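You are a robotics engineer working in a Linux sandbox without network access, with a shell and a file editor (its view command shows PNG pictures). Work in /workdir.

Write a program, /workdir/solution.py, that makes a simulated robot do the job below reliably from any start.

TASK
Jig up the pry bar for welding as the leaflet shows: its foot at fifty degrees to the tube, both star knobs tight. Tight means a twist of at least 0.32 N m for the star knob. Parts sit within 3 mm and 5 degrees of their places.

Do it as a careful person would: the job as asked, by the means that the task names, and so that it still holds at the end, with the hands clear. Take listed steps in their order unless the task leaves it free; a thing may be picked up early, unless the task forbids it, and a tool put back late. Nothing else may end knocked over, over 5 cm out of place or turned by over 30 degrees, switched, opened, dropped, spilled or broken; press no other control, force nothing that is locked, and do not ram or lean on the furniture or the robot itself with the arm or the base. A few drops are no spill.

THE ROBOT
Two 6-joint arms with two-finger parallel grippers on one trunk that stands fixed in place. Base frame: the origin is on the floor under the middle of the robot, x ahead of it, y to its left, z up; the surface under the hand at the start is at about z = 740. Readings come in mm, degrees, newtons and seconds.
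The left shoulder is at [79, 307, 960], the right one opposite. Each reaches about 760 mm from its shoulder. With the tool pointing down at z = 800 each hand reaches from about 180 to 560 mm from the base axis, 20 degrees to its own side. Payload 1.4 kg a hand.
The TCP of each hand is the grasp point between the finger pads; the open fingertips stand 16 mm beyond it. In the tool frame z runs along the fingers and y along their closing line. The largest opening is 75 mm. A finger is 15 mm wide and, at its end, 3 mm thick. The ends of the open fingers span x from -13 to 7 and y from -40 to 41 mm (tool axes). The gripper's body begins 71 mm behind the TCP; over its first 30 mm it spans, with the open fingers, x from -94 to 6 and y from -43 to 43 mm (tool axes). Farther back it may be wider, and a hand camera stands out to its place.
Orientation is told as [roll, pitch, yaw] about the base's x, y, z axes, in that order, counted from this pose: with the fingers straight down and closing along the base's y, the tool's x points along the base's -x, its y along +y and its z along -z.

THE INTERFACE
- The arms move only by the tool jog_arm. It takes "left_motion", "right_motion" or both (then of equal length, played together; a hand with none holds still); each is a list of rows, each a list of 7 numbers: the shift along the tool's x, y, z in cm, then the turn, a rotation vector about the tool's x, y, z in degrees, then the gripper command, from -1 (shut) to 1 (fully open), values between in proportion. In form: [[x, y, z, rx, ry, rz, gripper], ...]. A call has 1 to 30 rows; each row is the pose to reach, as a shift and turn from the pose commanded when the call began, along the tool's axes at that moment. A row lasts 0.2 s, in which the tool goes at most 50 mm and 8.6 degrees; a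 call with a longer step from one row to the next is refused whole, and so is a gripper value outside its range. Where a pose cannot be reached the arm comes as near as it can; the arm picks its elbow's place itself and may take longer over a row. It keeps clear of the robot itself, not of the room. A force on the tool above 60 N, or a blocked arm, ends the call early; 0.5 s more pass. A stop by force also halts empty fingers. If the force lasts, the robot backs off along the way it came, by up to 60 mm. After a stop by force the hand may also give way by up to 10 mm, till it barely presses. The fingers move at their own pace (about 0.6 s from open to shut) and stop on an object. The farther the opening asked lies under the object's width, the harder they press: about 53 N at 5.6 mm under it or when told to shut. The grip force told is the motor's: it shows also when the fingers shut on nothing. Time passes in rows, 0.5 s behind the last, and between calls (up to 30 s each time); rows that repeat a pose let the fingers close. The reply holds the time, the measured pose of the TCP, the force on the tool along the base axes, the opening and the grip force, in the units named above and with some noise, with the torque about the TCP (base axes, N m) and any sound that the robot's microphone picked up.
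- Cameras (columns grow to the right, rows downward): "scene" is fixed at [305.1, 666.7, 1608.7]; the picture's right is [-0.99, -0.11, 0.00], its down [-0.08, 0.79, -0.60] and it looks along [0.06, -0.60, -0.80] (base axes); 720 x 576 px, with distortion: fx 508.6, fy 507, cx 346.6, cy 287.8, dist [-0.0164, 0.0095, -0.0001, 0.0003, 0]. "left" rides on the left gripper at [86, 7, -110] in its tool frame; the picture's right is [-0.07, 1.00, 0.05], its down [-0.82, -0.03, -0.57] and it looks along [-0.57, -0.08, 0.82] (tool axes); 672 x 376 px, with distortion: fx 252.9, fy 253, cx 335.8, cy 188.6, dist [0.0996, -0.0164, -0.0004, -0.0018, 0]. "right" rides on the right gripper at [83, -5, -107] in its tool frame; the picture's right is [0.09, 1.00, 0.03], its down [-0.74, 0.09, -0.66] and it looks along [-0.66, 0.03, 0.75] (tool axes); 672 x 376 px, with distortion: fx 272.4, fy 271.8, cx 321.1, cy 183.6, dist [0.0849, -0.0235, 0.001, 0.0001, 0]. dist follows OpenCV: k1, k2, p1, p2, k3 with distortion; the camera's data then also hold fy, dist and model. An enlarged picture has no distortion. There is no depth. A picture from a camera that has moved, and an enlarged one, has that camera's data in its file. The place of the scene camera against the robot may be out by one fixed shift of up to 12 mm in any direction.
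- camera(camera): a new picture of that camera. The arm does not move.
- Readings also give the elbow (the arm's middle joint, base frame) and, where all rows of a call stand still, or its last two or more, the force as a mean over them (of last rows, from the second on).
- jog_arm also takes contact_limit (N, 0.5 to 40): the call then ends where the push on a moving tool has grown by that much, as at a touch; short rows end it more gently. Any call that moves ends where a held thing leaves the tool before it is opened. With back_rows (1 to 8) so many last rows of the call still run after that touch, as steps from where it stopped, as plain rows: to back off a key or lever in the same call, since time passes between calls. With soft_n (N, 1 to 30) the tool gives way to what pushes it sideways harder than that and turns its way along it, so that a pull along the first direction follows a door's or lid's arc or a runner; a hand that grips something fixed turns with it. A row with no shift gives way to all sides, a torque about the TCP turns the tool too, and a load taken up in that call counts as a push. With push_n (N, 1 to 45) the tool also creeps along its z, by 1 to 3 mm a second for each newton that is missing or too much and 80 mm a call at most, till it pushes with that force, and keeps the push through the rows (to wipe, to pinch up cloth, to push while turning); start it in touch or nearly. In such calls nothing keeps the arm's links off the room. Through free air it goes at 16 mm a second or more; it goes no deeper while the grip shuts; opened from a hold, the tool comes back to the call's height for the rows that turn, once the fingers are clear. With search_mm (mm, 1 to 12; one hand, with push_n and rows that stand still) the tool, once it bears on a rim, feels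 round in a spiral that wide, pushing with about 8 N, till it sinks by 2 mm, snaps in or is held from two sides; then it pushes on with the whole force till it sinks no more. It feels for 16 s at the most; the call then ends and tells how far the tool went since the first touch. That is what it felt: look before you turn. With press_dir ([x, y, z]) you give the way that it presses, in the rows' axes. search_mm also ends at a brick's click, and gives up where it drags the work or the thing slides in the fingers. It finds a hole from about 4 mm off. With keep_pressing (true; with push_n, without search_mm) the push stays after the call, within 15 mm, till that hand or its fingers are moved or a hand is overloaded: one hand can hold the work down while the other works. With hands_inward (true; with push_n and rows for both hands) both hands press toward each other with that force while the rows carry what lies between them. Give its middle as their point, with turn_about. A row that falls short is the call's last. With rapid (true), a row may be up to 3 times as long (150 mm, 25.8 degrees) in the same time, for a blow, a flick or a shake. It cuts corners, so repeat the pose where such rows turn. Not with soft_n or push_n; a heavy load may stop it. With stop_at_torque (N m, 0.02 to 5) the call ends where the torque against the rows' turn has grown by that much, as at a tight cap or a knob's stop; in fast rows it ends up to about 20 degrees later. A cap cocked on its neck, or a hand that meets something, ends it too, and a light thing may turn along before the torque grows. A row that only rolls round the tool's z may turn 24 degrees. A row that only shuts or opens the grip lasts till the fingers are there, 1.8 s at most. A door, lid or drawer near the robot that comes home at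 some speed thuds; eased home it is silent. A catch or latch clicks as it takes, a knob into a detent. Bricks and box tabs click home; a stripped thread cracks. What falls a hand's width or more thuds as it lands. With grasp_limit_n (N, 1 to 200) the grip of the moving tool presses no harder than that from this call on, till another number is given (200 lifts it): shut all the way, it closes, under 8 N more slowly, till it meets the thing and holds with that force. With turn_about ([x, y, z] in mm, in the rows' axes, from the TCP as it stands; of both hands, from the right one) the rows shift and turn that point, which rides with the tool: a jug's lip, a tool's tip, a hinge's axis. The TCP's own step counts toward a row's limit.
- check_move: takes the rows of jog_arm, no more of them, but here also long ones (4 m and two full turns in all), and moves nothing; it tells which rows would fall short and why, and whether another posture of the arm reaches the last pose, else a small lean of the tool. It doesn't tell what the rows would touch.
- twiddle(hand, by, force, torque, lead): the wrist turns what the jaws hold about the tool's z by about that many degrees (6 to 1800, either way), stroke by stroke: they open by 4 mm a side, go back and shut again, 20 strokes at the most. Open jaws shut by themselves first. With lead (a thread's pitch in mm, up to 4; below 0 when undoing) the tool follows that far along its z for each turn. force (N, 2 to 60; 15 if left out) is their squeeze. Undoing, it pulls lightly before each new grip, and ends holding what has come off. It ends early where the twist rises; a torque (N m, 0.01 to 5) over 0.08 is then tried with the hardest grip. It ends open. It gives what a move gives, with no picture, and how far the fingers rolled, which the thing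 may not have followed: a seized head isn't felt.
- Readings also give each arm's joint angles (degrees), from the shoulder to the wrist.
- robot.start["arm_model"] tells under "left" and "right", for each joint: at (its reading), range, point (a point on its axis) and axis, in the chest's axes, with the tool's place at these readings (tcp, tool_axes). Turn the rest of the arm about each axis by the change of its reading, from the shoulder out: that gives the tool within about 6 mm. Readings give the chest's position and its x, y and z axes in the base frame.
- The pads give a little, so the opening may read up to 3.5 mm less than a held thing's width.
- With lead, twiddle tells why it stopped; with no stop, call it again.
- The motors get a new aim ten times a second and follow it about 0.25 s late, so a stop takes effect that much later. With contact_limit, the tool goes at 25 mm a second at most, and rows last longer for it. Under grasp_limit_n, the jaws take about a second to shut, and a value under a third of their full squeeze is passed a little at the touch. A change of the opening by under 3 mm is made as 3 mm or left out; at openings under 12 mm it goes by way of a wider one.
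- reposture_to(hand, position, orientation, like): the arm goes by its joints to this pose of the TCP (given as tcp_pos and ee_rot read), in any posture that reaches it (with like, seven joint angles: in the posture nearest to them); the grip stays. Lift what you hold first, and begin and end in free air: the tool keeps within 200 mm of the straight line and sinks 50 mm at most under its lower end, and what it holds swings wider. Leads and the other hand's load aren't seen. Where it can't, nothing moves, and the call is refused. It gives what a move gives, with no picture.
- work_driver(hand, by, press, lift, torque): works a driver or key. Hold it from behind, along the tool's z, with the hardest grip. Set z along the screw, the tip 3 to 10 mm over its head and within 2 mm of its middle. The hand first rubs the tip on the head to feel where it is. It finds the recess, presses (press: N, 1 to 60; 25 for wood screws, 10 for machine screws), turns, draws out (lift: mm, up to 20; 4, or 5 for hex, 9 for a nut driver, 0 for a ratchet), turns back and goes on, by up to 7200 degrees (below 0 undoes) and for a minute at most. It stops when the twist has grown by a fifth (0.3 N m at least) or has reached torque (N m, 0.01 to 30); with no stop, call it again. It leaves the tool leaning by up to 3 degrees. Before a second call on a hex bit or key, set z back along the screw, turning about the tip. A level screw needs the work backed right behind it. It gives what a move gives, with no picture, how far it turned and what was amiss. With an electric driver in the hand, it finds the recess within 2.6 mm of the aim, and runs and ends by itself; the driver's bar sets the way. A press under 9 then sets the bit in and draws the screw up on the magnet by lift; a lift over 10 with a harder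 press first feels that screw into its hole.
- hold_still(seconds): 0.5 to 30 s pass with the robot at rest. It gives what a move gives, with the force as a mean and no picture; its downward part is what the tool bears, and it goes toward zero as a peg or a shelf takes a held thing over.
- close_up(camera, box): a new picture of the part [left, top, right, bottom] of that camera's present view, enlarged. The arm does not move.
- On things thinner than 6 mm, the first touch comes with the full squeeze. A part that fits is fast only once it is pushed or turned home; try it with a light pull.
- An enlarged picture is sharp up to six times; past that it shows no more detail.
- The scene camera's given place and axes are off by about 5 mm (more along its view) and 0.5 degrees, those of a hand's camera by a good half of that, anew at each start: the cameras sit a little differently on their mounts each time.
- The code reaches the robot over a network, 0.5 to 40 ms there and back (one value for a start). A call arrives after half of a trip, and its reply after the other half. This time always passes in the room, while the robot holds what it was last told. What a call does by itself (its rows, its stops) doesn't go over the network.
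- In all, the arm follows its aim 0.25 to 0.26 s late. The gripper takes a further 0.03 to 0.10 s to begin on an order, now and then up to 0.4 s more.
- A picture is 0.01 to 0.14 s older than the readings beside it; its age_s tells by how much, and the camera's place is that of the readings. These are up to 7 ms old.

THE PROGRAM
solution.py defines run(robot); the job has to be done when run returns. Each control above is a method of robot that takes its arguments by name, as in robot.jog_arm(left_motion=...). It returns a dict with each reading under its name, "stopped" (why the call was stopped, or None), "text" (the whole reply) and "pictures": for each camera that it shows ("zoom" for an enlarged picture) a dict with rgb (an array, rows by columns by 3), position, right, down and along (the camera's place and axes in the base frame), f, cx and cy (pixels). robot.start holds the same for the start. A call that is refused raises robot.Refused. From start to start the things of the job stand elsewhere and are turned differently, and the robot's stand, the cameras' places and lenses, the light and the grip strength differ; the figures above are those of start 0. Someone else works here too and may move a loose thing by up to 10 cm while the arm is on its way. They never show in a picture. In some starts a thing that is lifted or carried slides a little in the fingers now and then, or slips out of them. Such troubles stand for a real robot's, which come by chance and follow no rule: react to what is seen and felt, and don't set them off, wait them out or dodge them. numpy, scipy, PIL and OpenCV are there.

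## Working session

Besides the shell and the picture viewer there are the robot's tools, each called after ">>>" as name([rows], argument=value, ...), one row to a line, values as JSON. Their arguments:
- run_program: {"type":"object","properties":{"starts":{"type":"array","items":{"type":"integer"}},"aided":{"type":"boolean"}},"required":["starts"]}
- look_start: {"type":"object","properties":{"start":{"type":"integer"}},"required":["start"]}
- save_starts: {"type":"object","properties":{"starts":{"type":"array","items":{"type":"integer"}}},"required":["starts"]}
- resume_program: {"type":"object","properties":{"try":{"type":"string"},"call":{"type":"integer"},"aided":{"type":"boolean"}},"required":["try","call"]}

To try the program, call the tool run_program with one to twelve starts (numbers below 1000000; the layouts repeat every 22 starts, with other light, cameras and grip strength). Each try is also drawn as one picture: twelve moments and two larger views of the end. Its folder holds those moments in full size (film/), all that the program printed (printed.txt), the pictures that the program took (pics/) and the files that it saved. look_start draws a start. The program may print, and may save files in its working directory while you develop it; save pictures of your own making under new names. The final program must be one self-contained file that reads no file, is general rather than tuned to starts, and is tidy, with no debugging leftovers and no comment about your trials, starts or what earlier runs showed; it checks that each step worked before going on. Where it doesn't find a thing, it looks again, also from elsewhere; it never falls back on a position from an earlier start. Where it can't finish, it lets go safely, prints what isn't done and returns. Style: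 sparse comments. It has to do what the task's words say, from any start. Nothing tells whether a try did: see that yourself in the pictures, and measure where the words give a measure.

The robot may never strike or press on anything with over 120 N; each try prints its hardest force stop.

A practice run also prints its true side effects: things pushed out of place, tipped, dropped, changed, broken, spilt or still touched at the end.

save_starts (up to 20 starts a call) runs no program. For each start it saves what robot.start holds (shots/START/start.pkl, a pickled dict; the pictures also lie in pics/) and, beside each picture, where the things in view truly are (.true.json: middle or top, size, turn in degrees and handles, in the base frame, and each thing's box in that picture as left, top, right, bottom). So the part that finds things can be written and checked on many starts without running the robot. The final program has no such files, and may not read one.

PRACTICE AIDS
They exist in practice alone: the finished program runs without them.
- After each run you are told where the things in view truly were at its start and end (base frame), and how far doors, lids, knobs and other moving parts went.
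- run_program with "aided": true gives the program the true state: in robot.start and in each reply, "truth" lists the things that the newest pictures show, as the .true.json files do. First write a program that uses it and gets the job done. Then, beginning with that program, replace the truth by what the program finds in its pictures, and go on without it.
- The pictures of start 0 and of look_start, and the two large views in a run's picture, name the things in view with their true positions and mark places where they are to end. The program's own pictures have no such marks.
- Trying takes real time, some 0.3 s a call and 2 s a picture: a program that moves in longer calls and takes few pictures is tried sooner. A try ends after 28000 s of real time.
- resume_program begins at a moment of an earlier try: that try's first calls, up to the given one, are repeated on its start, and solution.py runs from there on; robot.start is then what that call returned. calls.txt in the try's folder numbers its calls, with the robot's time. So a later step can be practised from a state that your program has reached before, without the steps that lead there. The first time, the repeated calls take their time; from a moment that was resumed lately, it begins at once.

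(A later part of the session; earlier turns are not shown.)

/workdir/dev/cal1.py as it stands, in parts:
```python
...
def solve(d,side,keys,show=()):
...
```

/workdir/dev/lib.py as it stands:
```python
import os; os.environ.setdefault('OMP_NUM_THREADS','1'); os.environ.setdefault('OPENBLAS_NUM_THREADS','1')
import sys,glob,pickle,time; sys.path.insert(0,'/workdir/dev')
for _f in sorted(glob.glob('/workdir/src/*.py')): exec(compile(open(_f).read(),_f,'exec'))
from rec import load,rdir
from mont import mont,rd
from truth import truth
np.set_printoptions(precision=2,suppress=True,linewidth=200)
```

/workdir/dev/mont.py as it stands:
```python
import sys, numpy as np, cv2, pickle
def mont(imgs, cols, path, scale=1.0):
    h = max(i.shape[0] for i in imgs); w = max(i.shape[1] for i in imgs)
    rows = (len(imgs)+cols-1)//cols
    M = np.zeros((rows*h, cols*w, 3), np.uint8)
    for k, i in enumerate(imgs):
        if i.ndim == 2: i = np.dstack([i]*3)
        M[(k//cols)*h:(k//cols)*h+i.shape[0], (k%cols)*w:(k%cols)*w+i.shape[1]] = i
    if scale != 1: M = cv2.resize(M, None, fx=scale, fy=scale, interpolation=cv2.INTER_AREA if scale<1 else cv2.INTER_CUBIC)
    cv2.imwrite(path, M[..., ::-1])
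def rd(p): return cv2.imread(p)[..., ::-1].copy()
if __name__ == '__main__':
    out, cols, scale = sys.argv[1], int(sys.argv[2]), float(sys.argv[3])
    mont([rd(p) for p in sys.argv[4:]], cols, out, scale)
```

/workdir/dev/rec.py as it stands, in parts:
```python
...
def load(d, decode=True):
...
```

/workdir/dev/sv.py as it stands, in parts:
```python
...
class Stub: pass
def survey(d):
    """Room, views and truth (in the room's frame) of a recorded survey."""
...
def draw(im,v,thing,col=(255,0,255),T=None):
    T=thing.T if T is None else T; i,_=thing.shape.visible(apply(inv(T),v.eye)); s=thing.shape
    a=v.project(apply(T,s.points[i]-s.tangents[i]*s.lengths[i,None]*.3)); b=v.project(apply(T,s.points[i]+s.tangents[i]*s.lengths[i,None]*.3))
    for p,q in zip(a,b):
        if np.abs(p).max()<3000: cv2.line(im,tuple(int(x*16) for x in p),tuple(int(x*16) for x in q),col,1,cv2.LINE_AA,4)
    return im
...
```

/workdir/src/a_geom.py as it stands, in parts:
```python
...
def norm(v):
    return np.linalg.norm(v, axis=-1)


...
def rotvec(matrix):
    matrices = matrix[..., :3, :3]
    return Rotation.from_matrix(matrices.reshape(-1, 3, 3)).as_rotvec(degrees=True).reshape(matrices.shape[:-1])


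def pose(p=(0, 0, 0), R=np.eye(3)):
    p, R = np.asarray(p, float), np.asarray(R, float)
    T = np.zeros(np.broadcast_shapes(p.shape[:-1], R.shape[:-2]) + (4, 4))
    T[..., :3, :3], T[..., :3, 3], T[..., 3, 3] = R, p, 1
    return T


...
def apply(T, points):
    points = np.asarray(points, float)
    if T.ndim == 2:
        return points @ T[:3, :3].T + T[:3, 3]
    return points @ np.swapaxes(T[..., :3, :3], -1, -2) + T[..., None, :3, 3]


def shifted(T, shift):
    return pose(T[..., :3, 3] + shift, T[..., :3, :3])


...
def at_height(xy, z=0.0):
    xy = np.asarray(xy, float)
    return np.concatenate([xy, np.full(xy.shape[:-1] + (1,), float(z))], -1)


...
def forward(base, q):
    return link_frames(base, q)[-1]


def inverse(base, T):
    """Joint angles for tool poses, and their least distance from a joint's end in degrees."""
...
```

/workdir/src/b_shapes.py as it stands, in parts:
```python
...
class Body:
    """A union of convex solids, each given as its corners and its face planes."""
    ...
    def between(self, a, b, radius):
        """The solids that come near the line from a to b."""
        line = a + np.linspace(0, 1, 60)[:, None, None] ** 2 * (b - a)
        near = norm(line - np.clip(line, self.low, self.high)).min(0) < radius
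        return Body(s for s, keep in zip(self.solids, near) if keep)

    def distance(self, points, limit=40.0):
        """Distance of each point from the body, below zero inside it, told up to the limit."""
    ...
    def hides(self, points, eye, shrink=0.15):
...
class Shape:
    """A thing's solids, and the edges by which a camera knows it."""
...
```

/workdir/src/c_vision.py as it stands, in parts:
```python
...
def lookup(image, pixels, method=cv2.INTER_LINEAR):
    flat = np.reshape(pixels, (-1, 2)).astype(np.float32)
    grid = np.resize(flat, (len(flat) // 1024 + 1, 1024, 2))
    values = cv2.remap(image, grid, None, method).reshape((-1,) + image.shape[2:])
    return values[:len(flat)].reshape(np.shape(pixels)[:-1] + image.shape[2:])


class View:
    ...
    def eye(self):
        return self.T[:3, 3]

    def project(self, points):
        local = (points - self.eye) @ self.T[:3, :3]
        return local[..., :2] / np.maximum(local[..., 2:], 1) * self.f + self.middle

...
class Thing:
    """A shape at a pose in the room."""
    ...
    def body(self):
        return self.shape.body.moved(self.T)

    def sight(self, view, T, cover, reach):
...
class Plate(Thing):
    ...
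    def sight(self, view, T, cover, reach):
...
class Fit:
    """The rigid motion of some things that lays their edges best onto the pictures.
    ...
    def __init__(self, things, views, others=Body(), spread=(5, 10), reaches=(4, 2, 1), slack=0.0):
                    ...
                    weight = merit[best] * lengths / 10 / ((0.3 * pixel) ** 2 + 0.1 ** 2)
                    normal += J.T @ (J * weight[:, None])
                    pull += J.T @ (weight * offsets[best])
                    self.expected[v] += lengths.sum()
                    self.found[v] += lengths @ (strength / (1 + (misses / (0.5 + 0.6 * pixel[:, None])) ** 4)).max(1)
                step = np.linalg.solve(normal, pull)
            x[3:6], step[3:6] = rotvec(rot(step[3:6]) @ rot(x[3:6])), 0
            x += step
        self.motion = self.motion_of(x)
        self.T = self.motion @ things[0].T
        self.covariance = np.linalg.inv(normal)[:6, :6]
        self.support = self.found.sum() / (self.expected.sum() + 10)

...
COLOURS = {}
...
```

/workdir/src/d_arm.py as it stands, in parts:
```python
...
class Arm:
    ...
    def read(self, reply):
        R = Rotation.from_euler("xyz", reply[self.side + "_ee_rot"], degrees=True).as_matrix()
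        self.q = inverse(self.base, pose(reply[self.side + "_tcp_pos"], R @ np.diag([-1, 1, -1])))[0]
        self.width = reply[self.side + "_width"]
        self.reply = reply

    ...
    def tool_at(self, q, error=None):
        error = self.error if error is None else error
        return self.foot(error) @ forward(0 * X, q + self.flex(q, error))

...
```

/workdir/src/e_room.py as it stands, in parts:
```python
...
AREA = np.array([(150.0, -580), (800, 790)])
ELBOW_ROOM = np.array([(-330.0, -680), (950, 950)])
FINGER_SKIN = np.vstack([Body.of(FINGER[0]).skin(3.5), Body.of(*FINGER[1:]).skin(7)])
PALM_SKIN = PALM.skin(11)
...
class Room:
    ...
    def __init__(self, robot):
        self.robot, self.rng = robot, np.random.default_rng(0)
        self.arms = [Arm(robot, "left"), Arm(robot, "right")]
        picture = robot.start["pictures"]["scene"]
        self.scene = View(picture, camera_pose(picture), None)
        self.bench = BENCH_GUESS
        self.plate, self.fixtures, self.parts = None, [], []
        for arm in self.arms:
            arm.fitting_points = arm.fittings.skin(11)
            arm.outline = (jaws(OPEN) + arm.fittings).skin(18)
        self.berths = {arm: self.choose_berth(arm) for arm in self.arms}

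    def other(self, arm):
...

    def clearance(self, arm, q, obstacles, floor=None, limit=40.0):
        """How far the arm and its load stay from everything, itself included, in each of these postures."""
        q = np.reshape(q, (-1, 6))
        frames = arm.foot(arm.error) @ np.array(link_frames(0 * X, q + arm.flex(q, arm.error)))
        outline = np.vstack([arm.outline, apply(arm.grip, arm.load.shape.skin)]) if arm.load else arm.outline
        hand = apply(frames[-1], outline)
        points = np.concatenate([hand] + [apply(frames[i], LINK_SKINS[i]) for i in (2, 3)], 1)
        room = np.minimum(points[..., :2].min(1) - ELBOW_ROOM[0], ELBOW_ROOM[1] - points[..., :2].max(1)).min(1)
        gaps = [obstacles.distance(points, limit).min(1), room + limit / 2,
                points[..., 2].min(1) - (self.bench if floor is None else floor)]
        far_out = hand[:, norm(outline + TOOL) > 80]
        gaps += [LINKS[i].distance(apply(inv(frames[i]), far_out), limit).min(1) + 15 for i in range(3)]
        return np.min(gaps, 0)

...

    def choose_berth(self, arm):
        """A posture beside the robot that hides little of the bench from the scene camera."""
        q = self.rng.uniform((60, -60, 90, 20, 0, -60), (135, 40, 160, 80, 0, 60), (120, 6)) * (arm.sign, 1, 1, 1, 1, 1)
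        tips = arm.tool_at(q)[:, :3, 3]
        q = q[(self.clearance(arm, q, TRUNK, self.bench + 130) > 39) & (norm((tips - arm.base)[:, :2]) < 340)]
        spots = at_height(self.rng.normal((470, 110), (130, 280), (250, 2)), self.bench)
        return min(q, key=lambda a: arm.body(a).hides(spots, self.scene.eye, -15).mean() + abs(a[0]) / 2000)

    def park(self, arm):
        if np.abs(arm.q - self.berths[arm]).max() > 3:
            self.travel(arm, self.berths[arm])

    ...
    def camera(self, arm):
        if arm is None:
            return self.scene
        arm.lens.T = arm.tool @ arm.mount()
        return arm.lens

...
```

>>> run_program(starts=[23,6,7,8,9,13,18,11], aided=true)

```text
start 23: the program ran to its end; ended at 170 s after 117 calls; force stops 0; side effects: none; picture: runs/014_start23/film.png
truly, at the start (base frame, mm): jig plate middle [433.0, 182.0, 788.0], turned -79.0 degrees; stop pin middle [404.0, -94.0, 774.0], turned 9.0 degrees; stop pin middle [341.0, -161.0, 769.0], turned -157.0 degrees; stop pin middle [368.0, -276.0, 769.0], turned 72.0 degrees; tube saddle middle [343.0, -71.0, 767.0], turned -78.0 degrees; clamp strap middle [611.0, -135.0, 783.0], turned -82.0 degrees; tube saddle middle [572.0, -76.0, 772.0], turned 98.0 degrees; clamp strap middle [669.0, -184.0, 769.0], turned -116.0 degrees; angle block middle [502.0, -202.0, 771.0], turned -82.0 degrees; handle tube middle [354.0, 560.0, 781.0], turned -169.0 degrees; steel sleeve middle [363.0, 480.0, 776.0], turned -118.0 degrees; forged bar foot middle [216.0, 340.0, 752.0], turned -85.0 degrees; star knob middle [412.0, 443.0, 769.0], turned 125.0 degrees; star knob middle [495.0, 507.0, 769.0], turned -21.0 degrees; bar parts board middle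 [372.0, 497.0, 759.0], turned -71.0 degrees
truly, at the end (base frame, mm): jig plate middle [433.0, 182.0, 788.0], turned -79.0 degrees; stop pin middle [404.0, -94.0, 774.0], turned 9.0 degrees; stop pin middle [341.0, -161.0, 769.0], turned -157.0 degrees; stop pin middle [368.0, -276.0, 769.0], turned 72.0 degrees; tube saddle middle [343.0, -71.0, 767.0], turned -78.0 degrees; clamp strap middle [611.0, -135.0, 783.0], turned -82.0 degrees; tube saddle middle [572.0, -76.0, 772.0], turned 98.0 degrees; clamp strap middle [669.0, -184.0, 769.0], turned -116.0 degrees; copper chill block middle [651.0, -65.0, 766.0], turned 139.0 degrees; angle block middle [502.0, -202.0, 771.0], turned -82.0 degrees; handle tube middle [354.0, 560.0, 781.0], turned -169.0 degrees; steel sleeve middle [363.0, 480.0, 776.0], turned -118.0 degrees; forged bar foot middle [216.0, 340.0, 752.0], turned -85.0 degrees; star knob middle [412.0, 443.0, 769.0], turned 125.0 degrees; star knob middle [495.0, 507.0, 769.0], turned -21.0 degrees

start 6: the program ran to its end; ended at 160 s after 114 calls; force stops 2, the hardest at 90 N; side effects: none; picture: runs/014_start6/film.png
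truly, at the start (base frame, mm): jig plate middle [492.0, 226.0, 771.0], turned -176.0 degrees; stop pin middle [443.0, 104.0, 740.0], turned -167.0 degrees; stop pin middle [389.0, 60.0, 752.0], turned -89.0 degrees; stop pin middle [480.0, -154.0, 752.0], turned -77.0 degrees; tube saddle middle [500.0, 33.0, 756.0], turned 103.0 degrees; clamp strap middle [627.0, -2.0, 766.0], turned -77.0 degrees; tube saddle middle [584.0, 53.0, 756.0], turned 103.0 degrees; clamp strap middle [704.0, -93.0, 742.0], turned -51.0 degrees; copper chill block middle [659.0, 71.0, 749.0], turned -55.0 degrees; angle block middle [528.0, -76.0, 755.0], turned -77.0 degrees; handle tube middle [384.0, 707.0, 766.0], turned 7.0 degrees; steel sleeve middle [371.0, 589.0, 760.0], turned 64.0 degrees; forged bar foot middle [301.0, 588.0, 765.0], turned -61.0 degrees; star knob middle [430.0, 631.0, 754.0], turned -18.0 degrees; star knob middle [520.0, 542.0, 754.0], turned 115.0 degrees; bar parts board middle [401.0, 627.0, 743.0], turned -89.0 degrees
truly, at the end (base frame, mm): jig plate middle [492.0, 226.0, 771.0], turned -176.0 degrees; stop pin middle [443.0, 104.0, 740.0], turned -167.0 degrees; stop pin middle [389.0, 60.0, 752.0], turned -89.0 degrees; stop pin middle [480.0, -154.0, 752.0], turned -77.0 degrees; tube saddle middle [500.0, 33.0, 756.0], turned 103.0 degrees; clamp strap middle [627.0, -2.0, 766.0], turned -77.0 degrees; tube saddle middle [584.0, 53.0, 756.0], turned 103.0 degrees; clamp strap middle [704.0, -93.0, 742.0], turned -51.0 degrees; copper chill block middle [659.0, 71.0, 749.0], turned -55.0 degrees; angle block middle [528.0, -76.0, 755.0], turned -77.0 degrees; handle tube middle [384.0, 707.0, 766.0], turned 7.0 degrees; steel sleeve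 middle [371.0, 589.0, 760.0], turned 64.0 degrees; forged bar foot middle [301.0, 588.0, 765.0], turned -61.0 degrees; star knob middle [430.0, 631.0, 754.0], turned -18.0 degrees; star knob middle [520.0, 542.0, 754.0], turned 115.0 degrees

start 7: the program ran to its end; ended at 135 s after 113 calls; force stops 0; side effects: none; picture: runs/014_start7/film.png
truly, at the start (base frame, mm): jig plate middle [541.0, 54.0, 779.0], turned -94.0 degrees; stop pin middle [475.0, -152.0, 749.0], turned -11.0 degrees; stop pin middle [679.0, -383.0, 761.0], turned 89.0 degrees; stop pin middle [421.0, -141.0, 749.0], turned 18.0 degrees; tube saddle middle [476.0, -211.0, 764.0], turned 82.0 degrees; clamp strap middle [577.0, -287.0, 775.0], turned -98.0 degrees; tube saddle middle [559.0, -223.0, 764.0], turned 82.0 degrees; clamp strap middle [580.0, -367.0, 754.0], turned -154.0 degrees; copper chill block middle [632.0, -234.0, 758.0], turned 29.0 degrees; angle block middle [405.0, -390.0, 756.0], turned -18.0 degrees; handle tube middle [541.0, 456.0, 772.0], turned 164.0 degrees; steel sleeve middle [530.0, 395.0, 767.0], turned 125.0 degrees; forged bar foot middle [516.0, 318.0, 772.0], turned 101.0 degrees; star knob middle [577.0, 386.0, 761.0], turned 119.0 degrees; star knob middle [658.0, 332.0, 761.0], turned -6.0 degrees; bar parts board middle [561.0, 392.0, 751.0], turned -98.0 degrees
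truly, at the end (base frame, mm): jig plate middle [541.0, 54.0, 779.0], turned -94.0 degrees; stop pin middle [475.0, -152.0, 749.0], turned -11.0 degrees; stop pin middle [679.0, -383.0, 761.0], turned 89.0 degrees; stop pin middle [421.0, -141.0, 749.0], turned 18.0 degrees; tube saddle middle [476.0, -211.0, 764.0], turned 82.0 degrees; clamp strap middle [577.0, -287.0, 775.0], turned -98.0 degrees; tube saddle middle [559.0, -223.0, 764.0], turned 82.0 degrees; clamp strap middle [580.0, -367.0, 754.0], turned -154.0 degrees; copper chill block middle [632.0, -234.0, 758.0], turned 29.0 degrees; angle block middle [405.0, -390.0, 756.0], turned -18.0 degrees; handle tube middle [541.0, 456.0, 772.0], turned 164.0 degrees; steel sleeve middle [530.0, 395.0, 767.0], turned 125.0 degrees; forged bar foot middle [516.0, 318.0, 772.0], turned 101.0 degrees; star knob middle [577.0, 386.0, 761.0], turned 119.0 degrees; star knob middle [658.0, 332.0, 761.0], turned -6.0 degrees

start 8: the program ran to its end; ended at 134 s after 112 calls; force stops 0; side effects: none; picture: runs/014_start8/film.png
truly, at the start (base frame, mm): jig plate middle [460.0, -6.0, 784.0], turned -99.0 degrees; stop pin middle [252.0, -235.0, 765.0], turned 118.0 degrees; stop pin middle [303.0, -159.0, 753.0], turned 170.0 degrees; stop pin middle [455.0, -490.0, 753.0], turned 166.0 degrees; tube saddle middle [374.0, -260.0, 769.0], turned -109.0 degrees; clamp strap middle [471.0, -349.0, 779.0], turned -104.0 degrees; tube saddle middle [458.0, -281.0, 769.0], turned 76.0 degrees; clamp strap middle [456.0, -410.0, 779.0], turned -104.0 degrees; copper chill block middle [533.0, -300.0, 763.0], turned -72.0 degrees; angle block middle [311.0, -442.0, 763.0], turned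 -25.0 degrees; handle tube middle [577.0, 362.0, 778.0], turned 170.0 degrees; steel sleeve middle [565.0, 289.0, 772.0], turned 159.0 degrees; forged bar foot middle [400.0, 280.0, 777.0], turned 53.0 degrees; star knob middle [635.0, 251.0, 766.0], turned -22.0 degrees; star knob middle [703.0, 259.0, 766.0], turned -138.0 degrees; jig parts board middle [401.0, -331.0, 769.0], turned -104.0 degrees
truly, at the end (base frame, mm): jig plate middle [460.0, -6.0, 784.0], turned -99.0 degrees; stop pin middle [252.0, -235.0, 765.0], turned 118.0 degrees; stop pin middle [303.0, -159.0, 753.0], turned 170.0 degrees; stop pin middle [455.0, -490.0, 753.0], turned 166.0 degrees; tube saddle middle [374.0, -260.0, 769.0], turned -109.0 degrees; clamp strap middle [471.0, -349.0, 779.0], turned -104.0 degrees; tube saddle middle [458.0, -281.0, 769.0], turned 76.0 degrees; clamp strap middle [456.0, -410.0, 779.0], turned -104.0 degrees; copper chill block middle [533.0, -300.0, 763.0], turned -72.0 degrees; angle block middle [311.0, -442.0, 763.0], turned -25.0 degrees; handle tube middle [577.0, 362.0, 778.0], turned 170.0 degrees; steel sleeve middle [565.0, 289.0, 772.0], turned 159.0 degrees; forged bar foot middle [400.0, 280.0, 777.0], turned 53.0 degrees; star knob middle [635.0, 251.0, 766.0], turned -22.0 degrees; star knob middle [703.0, 259.0, 766.0], turned -138.0 degrees; jig parts board middle [401.0, -331.0, 769.0], turned -104.0 degrees

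start 9: the program ran to its end; ended at 145 s after 113 calls; force stops 0; side effects: none; picture: runs/014_start9/film.png
truly, at the start (base frame, mm): jig plate middle [517.0, 119.0, 771.0], turned -89.0 degrees; stop pin middle [424.0, -126.0, 752.0], turned 26.0 degrees; stop pin middle [483.0, -119.0, 752.0], turned 115.0 degrees; stop pin middle [524.0, -125.0, 752.0], turned -140.0 degrees; tube saddle middle [469.0, -192.0, 755.0], turned 95.0 degrees; clamp strap middle [608.0, -282.0, 752.0], turned -27.0 degrees; tube saddle middle [556.0, -185.0, 755.0], turned -79.0 degrees; clamp strap middle [565.0, -324.0, 767.0], turned -176.0 degrees; copper chill block middle [633.0, -178.0, 749.0], turned -72.0 degrees; angle block middle [348.0, -311.0, 748.0], turned 95.0 degrees; handle tube middle [518.0, 531.0, 765.0], turned 167.0 degrees; steel sleeve middle [582.0, 395.0, 759.0], turned 96.0 degrees; forged bar foot middle [429.0, 397.0, 764.0], turned -3.0 degrees; star knob middle [564.0, 431.0, 753.0], turned 37.0 degrees; star knob middle [648.0, 435.0, 753.0], turned -87.0 degrees; bar parts board middle [522.0, 452.0, 743.0], turned -98.0 degrees
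truly, at the end (base frame, mm): jig plate middle [517.0, 119.0, 771.0], turned -89.0 degrees; stop pin middle [424.0, -126.0, 752.0], turned 26.0 degrees; stop pin middle [483.0, -119.0, 752.0], turned 115.0 degrees; stop pin middle [524.0, -125.0, 752.0], turned -140.0 degrees; tube saddle middle [469.0, -192.0, 755.0], turned 95.0 degrees; clamp strap middle [608.0, -282.0, 752.0], turned -27.0 degrees; tube saddle middle [556.0, -185.0, 755.0], turned -79.0 degrees; clamp strap middle [565.0, -324.0, 767.0], turned -176.0 degrees; copper chill block middle [633.0, -178.0, 749.0], turned -72.0 degrees; angle block middle [348.0, -311.0, 748.0], turned 95.0 degrees; handle tube middle [518.0, 531.0, 765.0], turned 167.0 degrees; steel sleeve middle [582.0, 395.0, 759.0], turned 96.0 degrees; forged bar foot middle [429.0, 397.0, 764.0], turned -3.0 degrees; star knob middle [564.0, 431.0, 753.0], turned 37.0 degrees; star knob middle [648.0, 435.0, 753.0], turned -87.0 degrees

start 13: the program ran to its end; ended at 150 s after 113 calls; force stops 0; side effects: none; picture: runs/014_start13/film.png
truly, at the start (base frame, mm): jig plate middle [497.0, 126.0, 783.0], turned -77.0 degrees; stop pin middle [414.0, -140.0, 769.0], turned -176.0 degrees; stop pin middle [701.0, -190.0, 764.0], turned 168.0 degrees; stop pin middle [547.0, -87.0, 752.0], turned 159.0 degrees; tube saddle middle [491.0, -146.0, 767.0], turned 176.0 degrees; clamp strap middle [605.0, -212.0, 778.0], turned -91.0 degrees; tube saddle middle [577.0, -149.0, 767.0], turned 89.0 degrees; clamp strap middle [667.0, -318.0, 753.0], turned 5.0 degrees; copper chill block middle [654.0, -150.0, 761.0], turned 73.0 degrees; angle block middle [491.0, -258.0, 766.0], turned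 -91.0 degrees; handle tube middle [431.0, 498.0, 772.0], turned 31.0 degrees; steel sleeve middle [482.0, 391.0, 771.0], turned 43.0 degrees; forged bar foot middle [329.0, 373.0, 776.0], turned 179.0 degrees; star knob middle [464.0, 456.0, 765.0], turned 102.0 degrees; star knob middle [541.0, 446.0, 765.0], turned 73.0 degrees; jig parts board middle [533.0, -210.0, 768.0], turned -91.0 degrees
truly, at the end (base frame, mm): jig plate middle [497.0, 126.0, 783.0], turned -77.0 degrees; stop pin middle [414.0, -140.0, 769.0], turned -176.0 degrees; stop pin middle [701.0, -190.0, 764.0], turned 168.0 degrees; stop pin middle [547.0, -87.0, 752.0], turned 159.0 degrees; tube saddle middle [491.0, -146.0, 767.0], turned 176.0 degrees; clamp strap middle [605.0, -212.0, 778.0], turned -91.0 degrees; tube saddle middle [577.0, -149.0, 767.0], turned 89.0 degrees; clamp strap middle [667.0, -318.0, 753.0], turned 5.0 degrees; copper chill block middle [654.0, -150.0, 761.0], turned 73.0 degrees; angle block middle [491.0, -258.0, 766.0], turned -91.0 degrees; handle tube middle [431.0, 498.0, 772.0], turned 31.0 degrees; steel sleeve middle [482.0, 391.0, 771.0], turned 43.0 degrees; forged bar foot middle [329.0, 373.0, 776.0], turned 179.0 degrees; star knob middle [464.0, 456.0, 765.0], turned 102.0 degrees; star knob middle [541.0, 446.0, 765.0], turned 73.0 degrees

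start 18: the program ran to its end; ended at 149 s after 113 calls; force stops 0; side effects: none; picture: runs/014_start18/film.png
truly, at the start (base frame, mm): jig plate middle [529.0, 26.0, 788.0], turned -122.0 degrees; stop pin middle [282.0, -168.0, 773.0], turned 0.0 degrees; stop pin middle [187.0, -393.0, 755.0], turned -9.0 degrees; stop pin middle [260.0, -188.0, 773.0], turned 165.0 degrees; tube saddle middle [345.0, -202.0, 772.0], turned -116.0 degrees; clamp strap middle [431.0, -312.0, 783.0], turned -120.0 degrees; tube saddle middle [428.0, -241.0, 772.0], turned -114.0 degrees; clamp strap middle [403.0, -372.0, 783.0], turned -122.0 degrees; copper chill block middle [504.0, -275.0, 765.0], turned -114.0 degrees; angle block middle [296.0, -312.0, 770.0], turned -114.0 degrees; handle tube middle [724.0, 375.0, 779.0], turned 171.0 degrees; steel sleeve middle [675.0, 258.0, 774.0], turned -171.0 degrees; forged bar foot middle [537.0, 306.0, 779.0], turned 63.0 degrees; star knob middle [708.0, 314.0, 767.0], turned -4.0 degrees; star knob middle [801.0, 253.0, 767.0], turned -131.0 degrees; jig parts board middle [359.0, -282.0, 772.0], turned -115.0 degrees
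truly, at the end (base frame, mm): jig plate middle [529.0, 26.0, 788.0], turned -122.0 degrees; stop pin middle [282.0, -168.0, 773.0], turned 0.0 degrees; stop pin middle [187.0, -393.0, 755.0], turned -9.0 degrees; stop pin middle [260.0, -188.0, 773.0], turned 165.0 degrees; tube saddle middle [345.0, -202.0, 772.0], turned -116.0 degrees; clamp strap middle [431.0, -312.0, 783.0], turned -120.0 degrees; tube saddle middle [428.0, -241.0, 772.0], turned -114.0 degrees; clamp strap middle [403.0, -372.0, 783.0], turned -122.0 degrees; copper chill block middle [504.0, -275.0, 765.0], turned -114.0 degrees; angle block middle [296.0, -312.0, 770.0], turned -114.0 degrees; handle tube middle [724.0, 375.0, 779.0], turned 171.0 degrees; steel sleeve middle [675.0, 258.0, 774.0], turned -171.0 degrees; forged bar foot middle [537.0, 306.0, 779.0], turned 63.0 degrees; star knob middle [708.0, 314.0, 767.0], turned -4.0 degrees; star knob middle [801.0, 253.0, 767.0], turned -131.0 degrees; jig parts board middle [359.0, -282.0, 772.0], turned -115.0 degrees

start 11: the program ran to its end; ended at 143 s after 113 calls; force stops 0; side effects: none; picture: runs/014_start11/film.png
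truly, at the start (base frame, mm): jig plate middle [466.0, 38.0, 781.0], turned 94.0 degrees; stop pin middle [569.0, -404.0, 748.0], turned -111.0 degrees; tube saddle middle [229.0, -353.0, 758.0], turned 105.0 degrees; clamp strap middle [528.0, -321.0, 754.0], turned -113.0 degrees; tube saddle middle [476.0, -236.0, 764.0], turned 66.0 degrees; clamp strap middle [451.0, -367.0, 775.0], turned -114.0 degrees; copper chill block middle [549.0, -268.0, 758.0], turned 50.0 degrees; angle block middle [312.0, -396.0, 759.0], turned -1.0 degrees; handle tube middle [510.0, 422.0, 773.0], turned 1.0 degrees; steel sleeve middle [536.0, 353.0, 768.0], turned 162.0 degrees; forged bar foot middle [373.0, 316.0, 773.0], turned 137.0 degrees; star knob middle [570.0, 322.0, 761.0], turned -107.0 degrees; star knob middle [628.0, 321.0, 761.0], turned -1.0 degrees; jig parts board middle [409.0, -278.0, 765.0], turned -114.0 degrees; bar parts board middle [519.0, 368.0, 751.0], turned -99.0 degrees
truly, at the end (base frame, mm): jig plate middle [466.0, 38.0, 781.0], turned 94.0 degrees; stop pin middle [257.0, -133.0, 761.0], turned -6.0 degrees; stop pin middle [569.0, -404.0, 748.0], turned -111.0 degrees; stop pin middle [251.0, -260.0, 779.0], turned -88.0 degrees; tube saddle middle [229.0, -353.0, 758.0], turned 105.0 degrees; clamp strap middle [528.0, -321.0, 754.0], turned -113.0 degrees; tube saddle middle [476.0, -236.0, 764.0], turned 66.0 degrees; clamp strap middle [451.0, -367.0, 775.0], turned -114.0 degrees; copper chill block middle [549.0, -268.0, 758.0], turned 50.0 degrees; angle block middle [312.0, -396.0, 759.0], turned -1.0 degrees; handle tube middle [510.0, 422.0, 773.0], turned 1.0 degrees; steel sleeve middle [536.0, 353.0, 768.0], turned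 162.0 degrees; forged bar foot middle [373.0, 316.0, 773.0], turned 137.0 degrees; star knob middle [570.0, 322.0, 761.0], turned -107.0 degrees; star knob middle [628.0, 321.0, 761.0], turned -1.0 degrees
```

```bash
cd /workdir; tail -4 /tmp/mem.log; grep -h -v '\[ *-\?[0-9]' runs/014*/log.txt | tr '\n' ';'; grep -h factors runs/014*/log.txt | sed 's/.*) *\]//' | tr '\n' ' '
```

```text
Mem:            3987         619        2672          13         926        3368
 22:16:03 up  1:21,  0 users,  load average: 0.24, 0.26, 0.15
Mem:            3987         371        2811          13        1035        3615
 22:16:23 up  1:21,  0 users,  load average: 0.17, 0.24, 0.15
   6    0    5 plate 0.9857311975146773; 133    6  113 done;   6    0    5 plate 0.9569336907337607; 147    6  113 done;   7    0    5 plate 1.0480910142148567; 141    6  113 done;  11    0    5 plate 0.9923689456786609; 181    6  117 done;   6    0    5 plate 0.9551339793730809; 148    6  114 done;   6    0    5 plate 0.9284737958562657; 123    6  113 done;   7    0    5 plate 0.9571333260396363; 137    6  112 done;   6    0    5 plate 0.94930494933202; 131    6  113 done; [401.15 401.64]  [386.52 383.35]  [414.37 416.7 ]  [398.51 400.97]  [386.   386.67]  [375.7  370.89]  [388.65 383.91]  [387.76 384.59] 
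```

```bash
cd /workdir
cat > dev/t2.py <<'EOF'
from sv import *
L=load('runs/014_start6',False); r=Stub(); r.start=dict(L[0][2],pictures={k:dict(p,rgb=cv2.imdecode(p['rgb'],1)) for k,p in L[0][2]['pictures'].items()})
A={s:Arm(r,s) for s in ('left','right')}
for i,(n,k,r) in enumerate(L):
    if n=='jog_arm':
        s=list(k)[0][:-7]; q0=A[s].q; A[s].read(r)
        if r['stopped']:
            m=np.array(k[s+'_motion']); q,mm=inverse(A[s].base,forward(A[s].base,q0)@pose(m[:,:3]*10,rot(m[:,3:6])))
            print(i,s,r['time'],r['stopped'],q0,A[s].q,q[-1],r[s+'_tcp_pos'],r[s+'_force'],len(m))
EOF
python dev/t2.py; ls runs/014_start6/film
```

```text
83 right 137.8 stopped in row 4 (right hand): the force on the tool passed its limit at 90 N (the readings are from after the stop); the commanded pose is now the measured one [-60.   -29.73 122.8   41.95 -17.07 -58.19] [-53.62 -27.07 119.99  42.79  -7.99 -47.56] [-18.42  -7.1  120.34  56.53  -7.9   -8.13] [228.4, -543.8, 1047.7] [-5.3, 15.7, 17.0] 8
84 right 139.0 stopped in row 4 (right hand): the force on the tool passed its limit at 76 N (the readings are from after the stop); the commanded pose is now the measured one [-53.62 -27.07 119.99  42.79  -7.99 -47.56] [-47.75 -23.6  117.53  44.2    2.12 -35.77] [-27.53  -2.31 118.16  60.99   1.16   7.26] [235.4, -540.5, 1043.0] [-5.3, 6.2, 2.6] 8
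00_0s.png
01_14s.png
02_30s.png
03_44s.png
04_56s.png
05_71s.png
06_86s.png
07_98s.png
08_114s.png
09_127s.png
10_145s.png
11_160s.png
```

```bash
cd /workdir && cat >> dev/t2.py <<'EOF'
        if s=='right' and 36<i<90 or i in (56,60): print(i,s,r['time'],r['right_joint angles'],r['right_force'],r['text'][:100].split('\n')[0])
EOF
python dev/t2.py | grep -v stopped; python dev/mont.py pics/m1.png 3 0.7 runs/014_start6/film/0[67]*.png runs/014_start6/film/10*.png
```

```text
37 right 97.5 [70.0, 70.1, 0.0, 32.6, 56.7, 134.3, -48.3] [-2.6, -10.7, 0.3] time: 97.5
39 right 102.5 [30.7, 52.0, 0.0, 60.8, 44.0, 46.3, 52.3] [1.9, 0.2, -2.5] time: 102.5
41 right 108.1 [43.6, 55.1, 0.0, 46.3, 49.7, 79.3, -111.7] [4.1, 4.1, 0.9] time: 108.1
43 right 113.8 [-60.0, -29.8, 0.0, 122.8, 41.9, 73.0, -58.1] [9.6, 15.6, 7.5] time: 113.8
83 right 137.8 [-53.6, -27.0, 0.0, 120.0, 42.8, 82.0, -47.6] [-5.3, 15.7, 17.0] time: 137.8
84 right 139.0 [-47.8, -23.6, 0.0, 117.5, 44.2, 92.0, -35.8] [-5.3, 6.2, 2.6] time: 139.0
85 right 141.1 [-32.6, 9.7, 0.0, 104.7, 69.2, 87.2, 4.8] [-0.5, -0.6, 0.5] time: 141.1
89 right 143.2 [-14.8, 50.1, 0.0, 47.0, 74.0, 85.7, -6.8] [-8.0, 2.8, -0.9] time: 143.2
```

View /workdir/pics/m1.png

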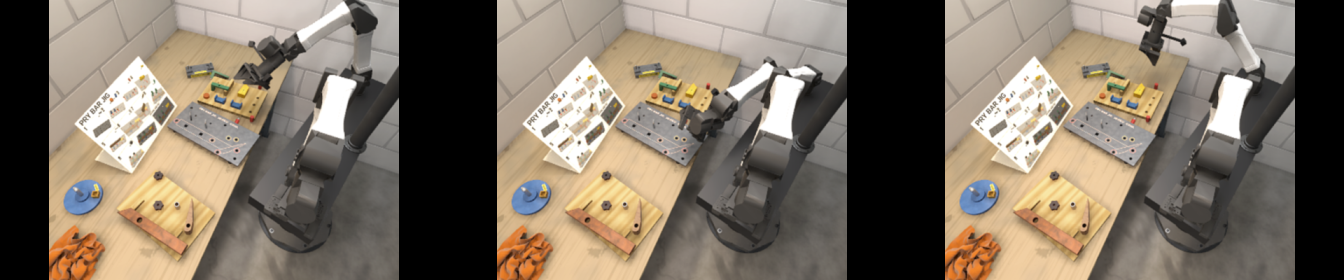

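```bash
cd /workdir && cat > dev/t2.py <<'EOF'
from sv import *
ims=[]
for d in sorted(glob.glob('runs/01[34]*')):
    R,V,T=survey(d); v=[v for v in V if v.tag=='leaflet'][0]
    G=np.stack(np.meshgrid(np.arange(1100,0,-5.),np.arange(950,-950,-5.),indexing='ij'),-1); im=lookup(v.rgb,v.project(at_height(G,R.bench))).copy()
    for y in (-500,-700): im[::4,(950-y)//5]=(255,0,255)
    im[(1100-200)//5,::4]=(255,0,255); cv2.putText(im,d[14:],(5,20),0,.7,(0,255,255),2); ims.append(im)
mont(ims,4,'pics/m1.png',1)
EOF
python dev/t2.py
```

```text
(no output)
```

View /workdir/pics/m1.png

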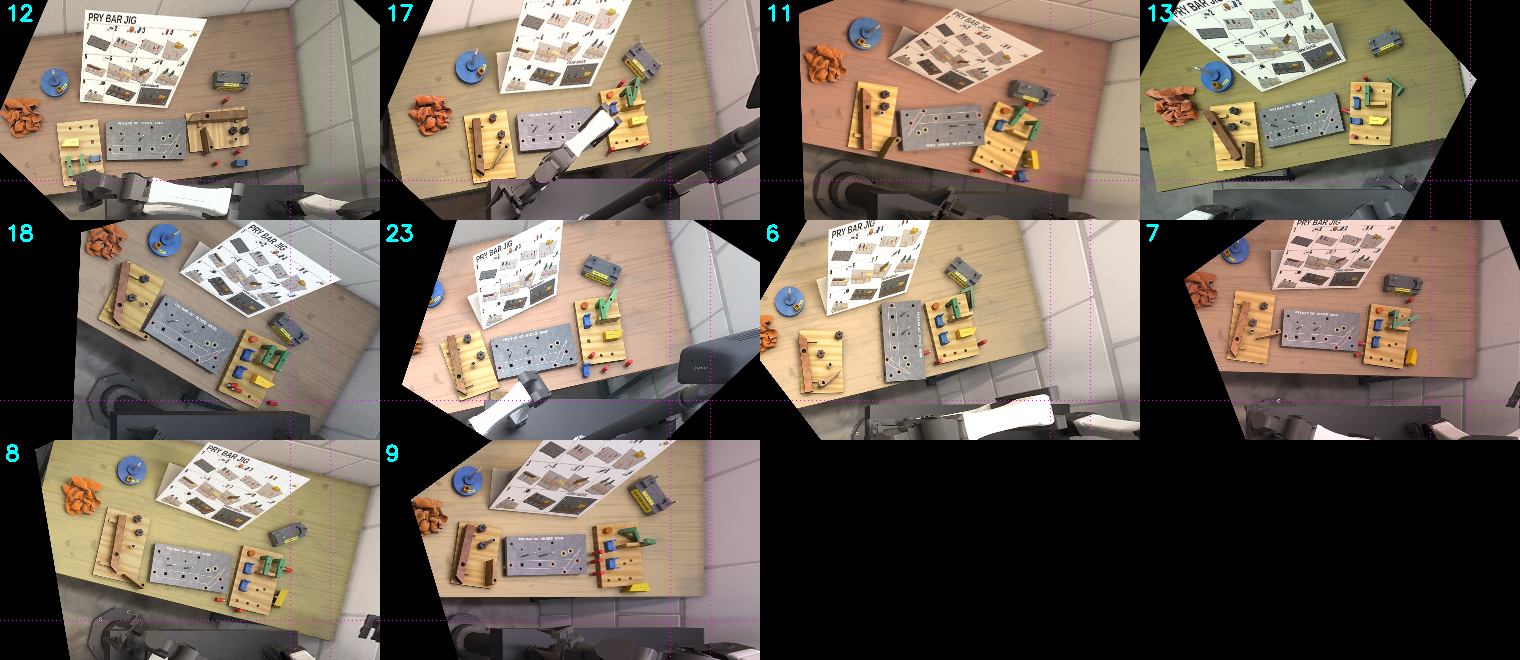

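```bash
cd /workdir && python - <<'EOF'
s=open('/workdir/src/e_room.py').read()
s=s.replace('''ELBOW_ROOM = np.array([(-330.0, -680), (950, 950)])
''','''WORK_RADIUS = 655.0
''')
s=s.replace('''        room = np.minimum(points[..., :2].min(1) - ELBOW_ROOM[0], ELBOW_ROOM[1] - points[..., :2].max(1)).min(1)
        gaps = [obstacles.distance(points, limit).min(1), room + limit / 2,''','''        gaps = [obstacles.distance(points, limit).min(1), self.elbow_room(points).min(1) + 25,''')
s=s.replace('''    def clearance(self, arm, q''','''    def elbow_room(self, points):
        """How far points lie inside the space that is free of walls: round the robot, and round the jig."""
        xy, side = points[..., :2], self.scene.eye[1]
        own = np.min([xy[..., 1] - min(-440, side), max(440, side) - xy[..., 1], 480 - xy[..., 0]], 0)
        return np.maximum(own, WORK_RADIUS - norm(xy - self.plate.T[:2, 3])) if self.plate else own

    def clearance(self, arm, q''')
i=s.index('    def choose_berth'); j=s.index('    def park')
s=s[:i]+'''    def choose_berth(self, arm, spots):
        """A posture clear of the work that hides few of these spots from the scene camera."""
        q = self.rng.uniform((0, -65, 85, 10, 0, -60), (135, 20, 160, 82, 0, 60), (400, 6)) * (arm.sign, 1, 1, 1, 1, 1)
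        hand = apply(arm.tool_at(q), arm.outline)
        compact = (norm((hand - arm.base)[..., :2]).max(1) < 400) & (hand[..., 0].max(1) < 330)
        q = q[compact & (self.clearance(arm, q, TRUNK, self.bench + 130) > 35)][:60]
        return min(q, key=lambda a: arm.body(a).hides(spots, self.scene.eye, -15).mean() + abs(a[0] - 60 * arm.sign) / 3000)

'''+s[j:]
s=s.replace('''        self.berths = {arm: self.choose_berth(arm) for arm in self.arms}
''','''        spots = at_height(self.rng.normal((470, 120), (100, 190), (250, 2)), self.bench)
        self.berths = {arm: self.choose_berth(arm, spots) for arm in self.arms}
''')
open('/workdir/src/e_room.py','w').write(s)
EOF
cat > dev/dims.py <<'EOF'
from sv import *
def tune(make,p,insts,sig,rounds=4,spread=(3,5),slack=1.0,first=(4,2,1),kind='x'):
    """make(params, inst)->Shape; insts: dicts with T, views, others."""
    names=list(p); x=np.array([p[n] for n in names],float); x0=x.copy(); sg=np.array([sig.get(n,1.0) for n in names])
    for it in range(rounds):
        H=np.diag(sg**-2.); g=-H@(x-x0); res=[]
        for I in insts:
            key=lambda s:np.c_[s.points,3*(s.left+s.right),3*np.abs(s.tangents)]
            S=make(dict(zip(names,x)),I); th=Thing(kind,S,I['T']); V=I['views']; oth=I.get('others',Body())
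            f=Fit([th],V,oth,spread,first if it==0 else (1.5,1),slack); I['fit']=f
            if not I.get('fixed'): I['T']=f.T
            D=[]
            for k in range(len(x)):
                S2=make(dict(zip(names,x+.05*np.eye(len(x))[k])),I); j=cKDTree(key(S2)).query(key(S))[1]; D.append((S2.points[j]-S.points,S2.inset[j]-S.inset,S2.tangents[j]))
            n=len(x); m=n+6+3*len(V); A=np.zeros((m,m)); b=np.zeros(m); tree=cKDTree(S.points)
            A[np.arange(n,m),np.arange(n,m)]=np.r_[np.repeat(spread,3),np.full(3*len(V),max(slack,.01))]**-2.
            for v,view in enumerate(V):
                Tv=shifted(f.T,f.shifts[v]); s=th.sight(view,Tv,(oth+view.robot_body).between(f.centre,view.eye,S.radius+15),1.0)
                if not s: continue
                P,Ln,ac,off,st,px=s; mer=st/(1+(off/(.4+.7*px[:,None]))**2)**2; k=np.arange(len(P)),mer.argmax(1); w=mer[k]*Ln/10/((.3*px)**2+.01)
                i=tree.query(apply(inv(Tv),P))[1]; al=ac@Tv[:3,:3]; vi,out=S.visible(apply(inv(Tv),view.eye)); O=np.zeros_like(S.points); O[vi]=out; J=np.zeros((len(P),m))
                for c,(d,di,t) in enumerate(D): J[:,c]=(((d-t*(d*t).sum(1,keepdims=True))[i]-O[i]*di[i,None])*al).sum(1)/.05
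                J[:,:n]=np.where(np.abs(J[:,:n])>4,0,J[:,:n])
                J[:,n:n+3]=J[:,n+6+3*v:n+9+3*v]=ac; J[:,n+3:n+6]=np.radians(np.cross(P-f.centre,ac)); A+=J.T@(J*w[:,None]); b+=J.T@(w*off[k]); res.append(np.c_[off[k],w])
            b[n+6:]-=f.shifts.ravel()/max(slack,.01)**2
            if I.get('fixed'): b[n:n+6]-=np.r_[apply(f.motion,f.centre)-f.centre,rotvec(f.motion)]/np.repeat(spread,3)**2
            K=np.linalg.solve(A[n:,n:],np.c_[A[n:,:n],b[n:]]); H+=A[:n,:n]-A[:n,n:]@K[:,:-1]; g+=b[:n]-A[:n,n:]@K[:,-1]
        x=x+np.linalg.solve(H,g); r=np.vstack(res); sd=np.sqrt(np.diag(np.linalg.inv(H)))
    print(kind,len(insts),'rms %.3f sup %.2f'%(np.sqrt(np.average(r[:,0]**2,weights=r[:,1])),np.mean([I['fit'].support for I in insts])),' '.join('%s=%.2f(%.2f)'%a for a in zip(names,x,sd)))
    return dict(zip(names,x))
EOF
sed -i 's/        self.motion = self.motion_of(x)$/        self.motion, self.shifts = self.motion_of(x), x[6:].reshape(-1, 3)/' src/c_vision.py
cat > dev/t2.py <<'EOF'
from dims import *
COLOURS['finger']=lambda c: 1/(1+(c.max(-1)/75)**4)
class Outl(Shape):
    def visible(s,eye):
        i,o=Shape.visible(s,eye); k=(norm(o)>0)&(s.points[i,2]>-36); return i[k],o[k]
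def make(p,I):
    tip=[(p['xa'],0,16),(p['xb'],0,16),(p['xa'],p['t0'],16),(p['xb'],p['t0'],16)]
    mid=[(6,p['i1'],p['zk']),(6,p['t1'],p['zk']),(-30,p['j1'],p['zk']),(-30,p['t1'],p['zk'])]; top=[(6,p['i2'],-51),(6,p['t2'],-51),(-70,p['j2'],-51),(-70,20,-51)]
    tip=np.array(tip)+(0,p['i0'],p['dz'])
    return Outl([(np.vstack(c)+Y*I['w']/2)*(1,s,1) for c in ((tip,mid),(mid,top)) for s in (1,-1)],step=1)
insts=[]
for d in sorted(glob.glob('runs/01[34]*')):
    R,V,T=survey(d)
    for v in V:
        if v.tag=='finger':
            v.T=v.arm.given_mount; v.robot_body=Body(); insts.append(dict(T=np.eye(4),views=[v],w=v.width,fixed=1,err=v.arm.error[12:18]))
p=tune(make,dict(xa=6,xb=-5.5,t0=2.2,i0=0,dz=0,i1=.7,j1=.7,t1=7.5,zk=-11,i2=3,j2=3,t2=24),insts,dict(xa=.5,dz=.5),4,spread=(2.5,.3),slack=0,first=(8,4,2,1),kind='finger')
E=np.array([np.r_[apply(I['fit'].motion,[0,0,8])-[0,0,8],rotvec(I['fit'].motion)] for I in insts]).reshape(-1,3,6)
print('between',E.mean(1).std(0),'mean',E.mean((0,1)),'\nwithin',(E-E.mean(1,keepdims=True)).std((0,1)),'\nby width',(E-E.mean(1,keepdims=True)).mean(0)[:,:3], np.sqrt(np.diag(insts[0]['fit'].covariance)))
for k in range(0,18,3):
    I=insts[k]; C=I['views'][0].T; print(E[k//3,:,:3].ravel(),(inv(I['fit'].motion)@C)[:3,3]-C[:3,3],I['err'][:3],[J['w'] for J in insts[k:k+3]])
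mont([draw(I['views'][0].rgb.copy(),I['views'][0],Thing('f',make(p,I),I['fit'].T))[:250] for I in insts[3:60:14]],2,'pics/m1.png',1)
EOF
time python dev/t2.py
```

```text
finger 60 rms 0.133 sup 0.40 xa=5.92(0.14) xb=-6.55(0.20) t0=2.87(0.04) i0=0.19(0.05) dz=-0.57(0.33) i1=0.33(0.06) j1=0.87(0.04) t1=7.84(0.09) zk=-11.81(0.32) i2=3.00(1.00) j2=5.01(0.20) t2=24.10(0.19)
between [2.07 0.69 2.1  0.1  0.06 0.11] mean [-0.24  0.14 -0.62  0.01  0.02 -0.05] 
within [0.8  0.33 1.1  0.08 0.05 0.09] 
by width [[-0.4  -0.06  0.33]
 [ 0.07 -0.06  0.16]
 [ 0.33  0.12 -0.49]] [0.26 0.13 0.7  0.24 0.28 0.24]
[-0.77  1.69  3.69 -0.23  1.68  2.03  1.15  1.05 -2.33] [ 0.8  -1.79 -3.67] [ 0.7  -2.41 -2.38] [75.0, 39.9, 20.4]
[-5.9   0.39  2.98 -6.44  0.3   2.75 -7.16  0.38  3.73] [ 5.92 -0.4  -2.97] [ 5.25  0.28 -0.6 ] [75.0, 39.9, 20.2]
[ 2.8   0.6  -6.3   2.5   0.54 -5.66  2.2   0.51 -5.13] [-2.95 -0.82  6.18] [-2.2  -1.37  4.22] [75.0, 40.0, 19.7]
[-3.43 -0.   -2.17 -2.14  0.05  0.56 -4.02  0.03 -1.2 ] [3.13 0.26 1.91] [2.09 0.63 1.09] [75.0, 40.0, 19.9]
[ 0.9   0.35 -1.94  0.69  0.3  -1.59  0.26  0.25 -1.04] [-0.82 -0.36  2.01] [-0.13  0.03 -0.57] [75.1, 40.0, 20.0]
[ 0.72 -0.92  1.36  3.59  0.19 -3.52  3.06  0.25 -2.58] [-0.62  1.04 -1.29] [-3.63  0.35  2.29] [75.1, 40.0, 20.2]
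real	1m37.199s
user	1m36.793s
sys	0m0.308s
```

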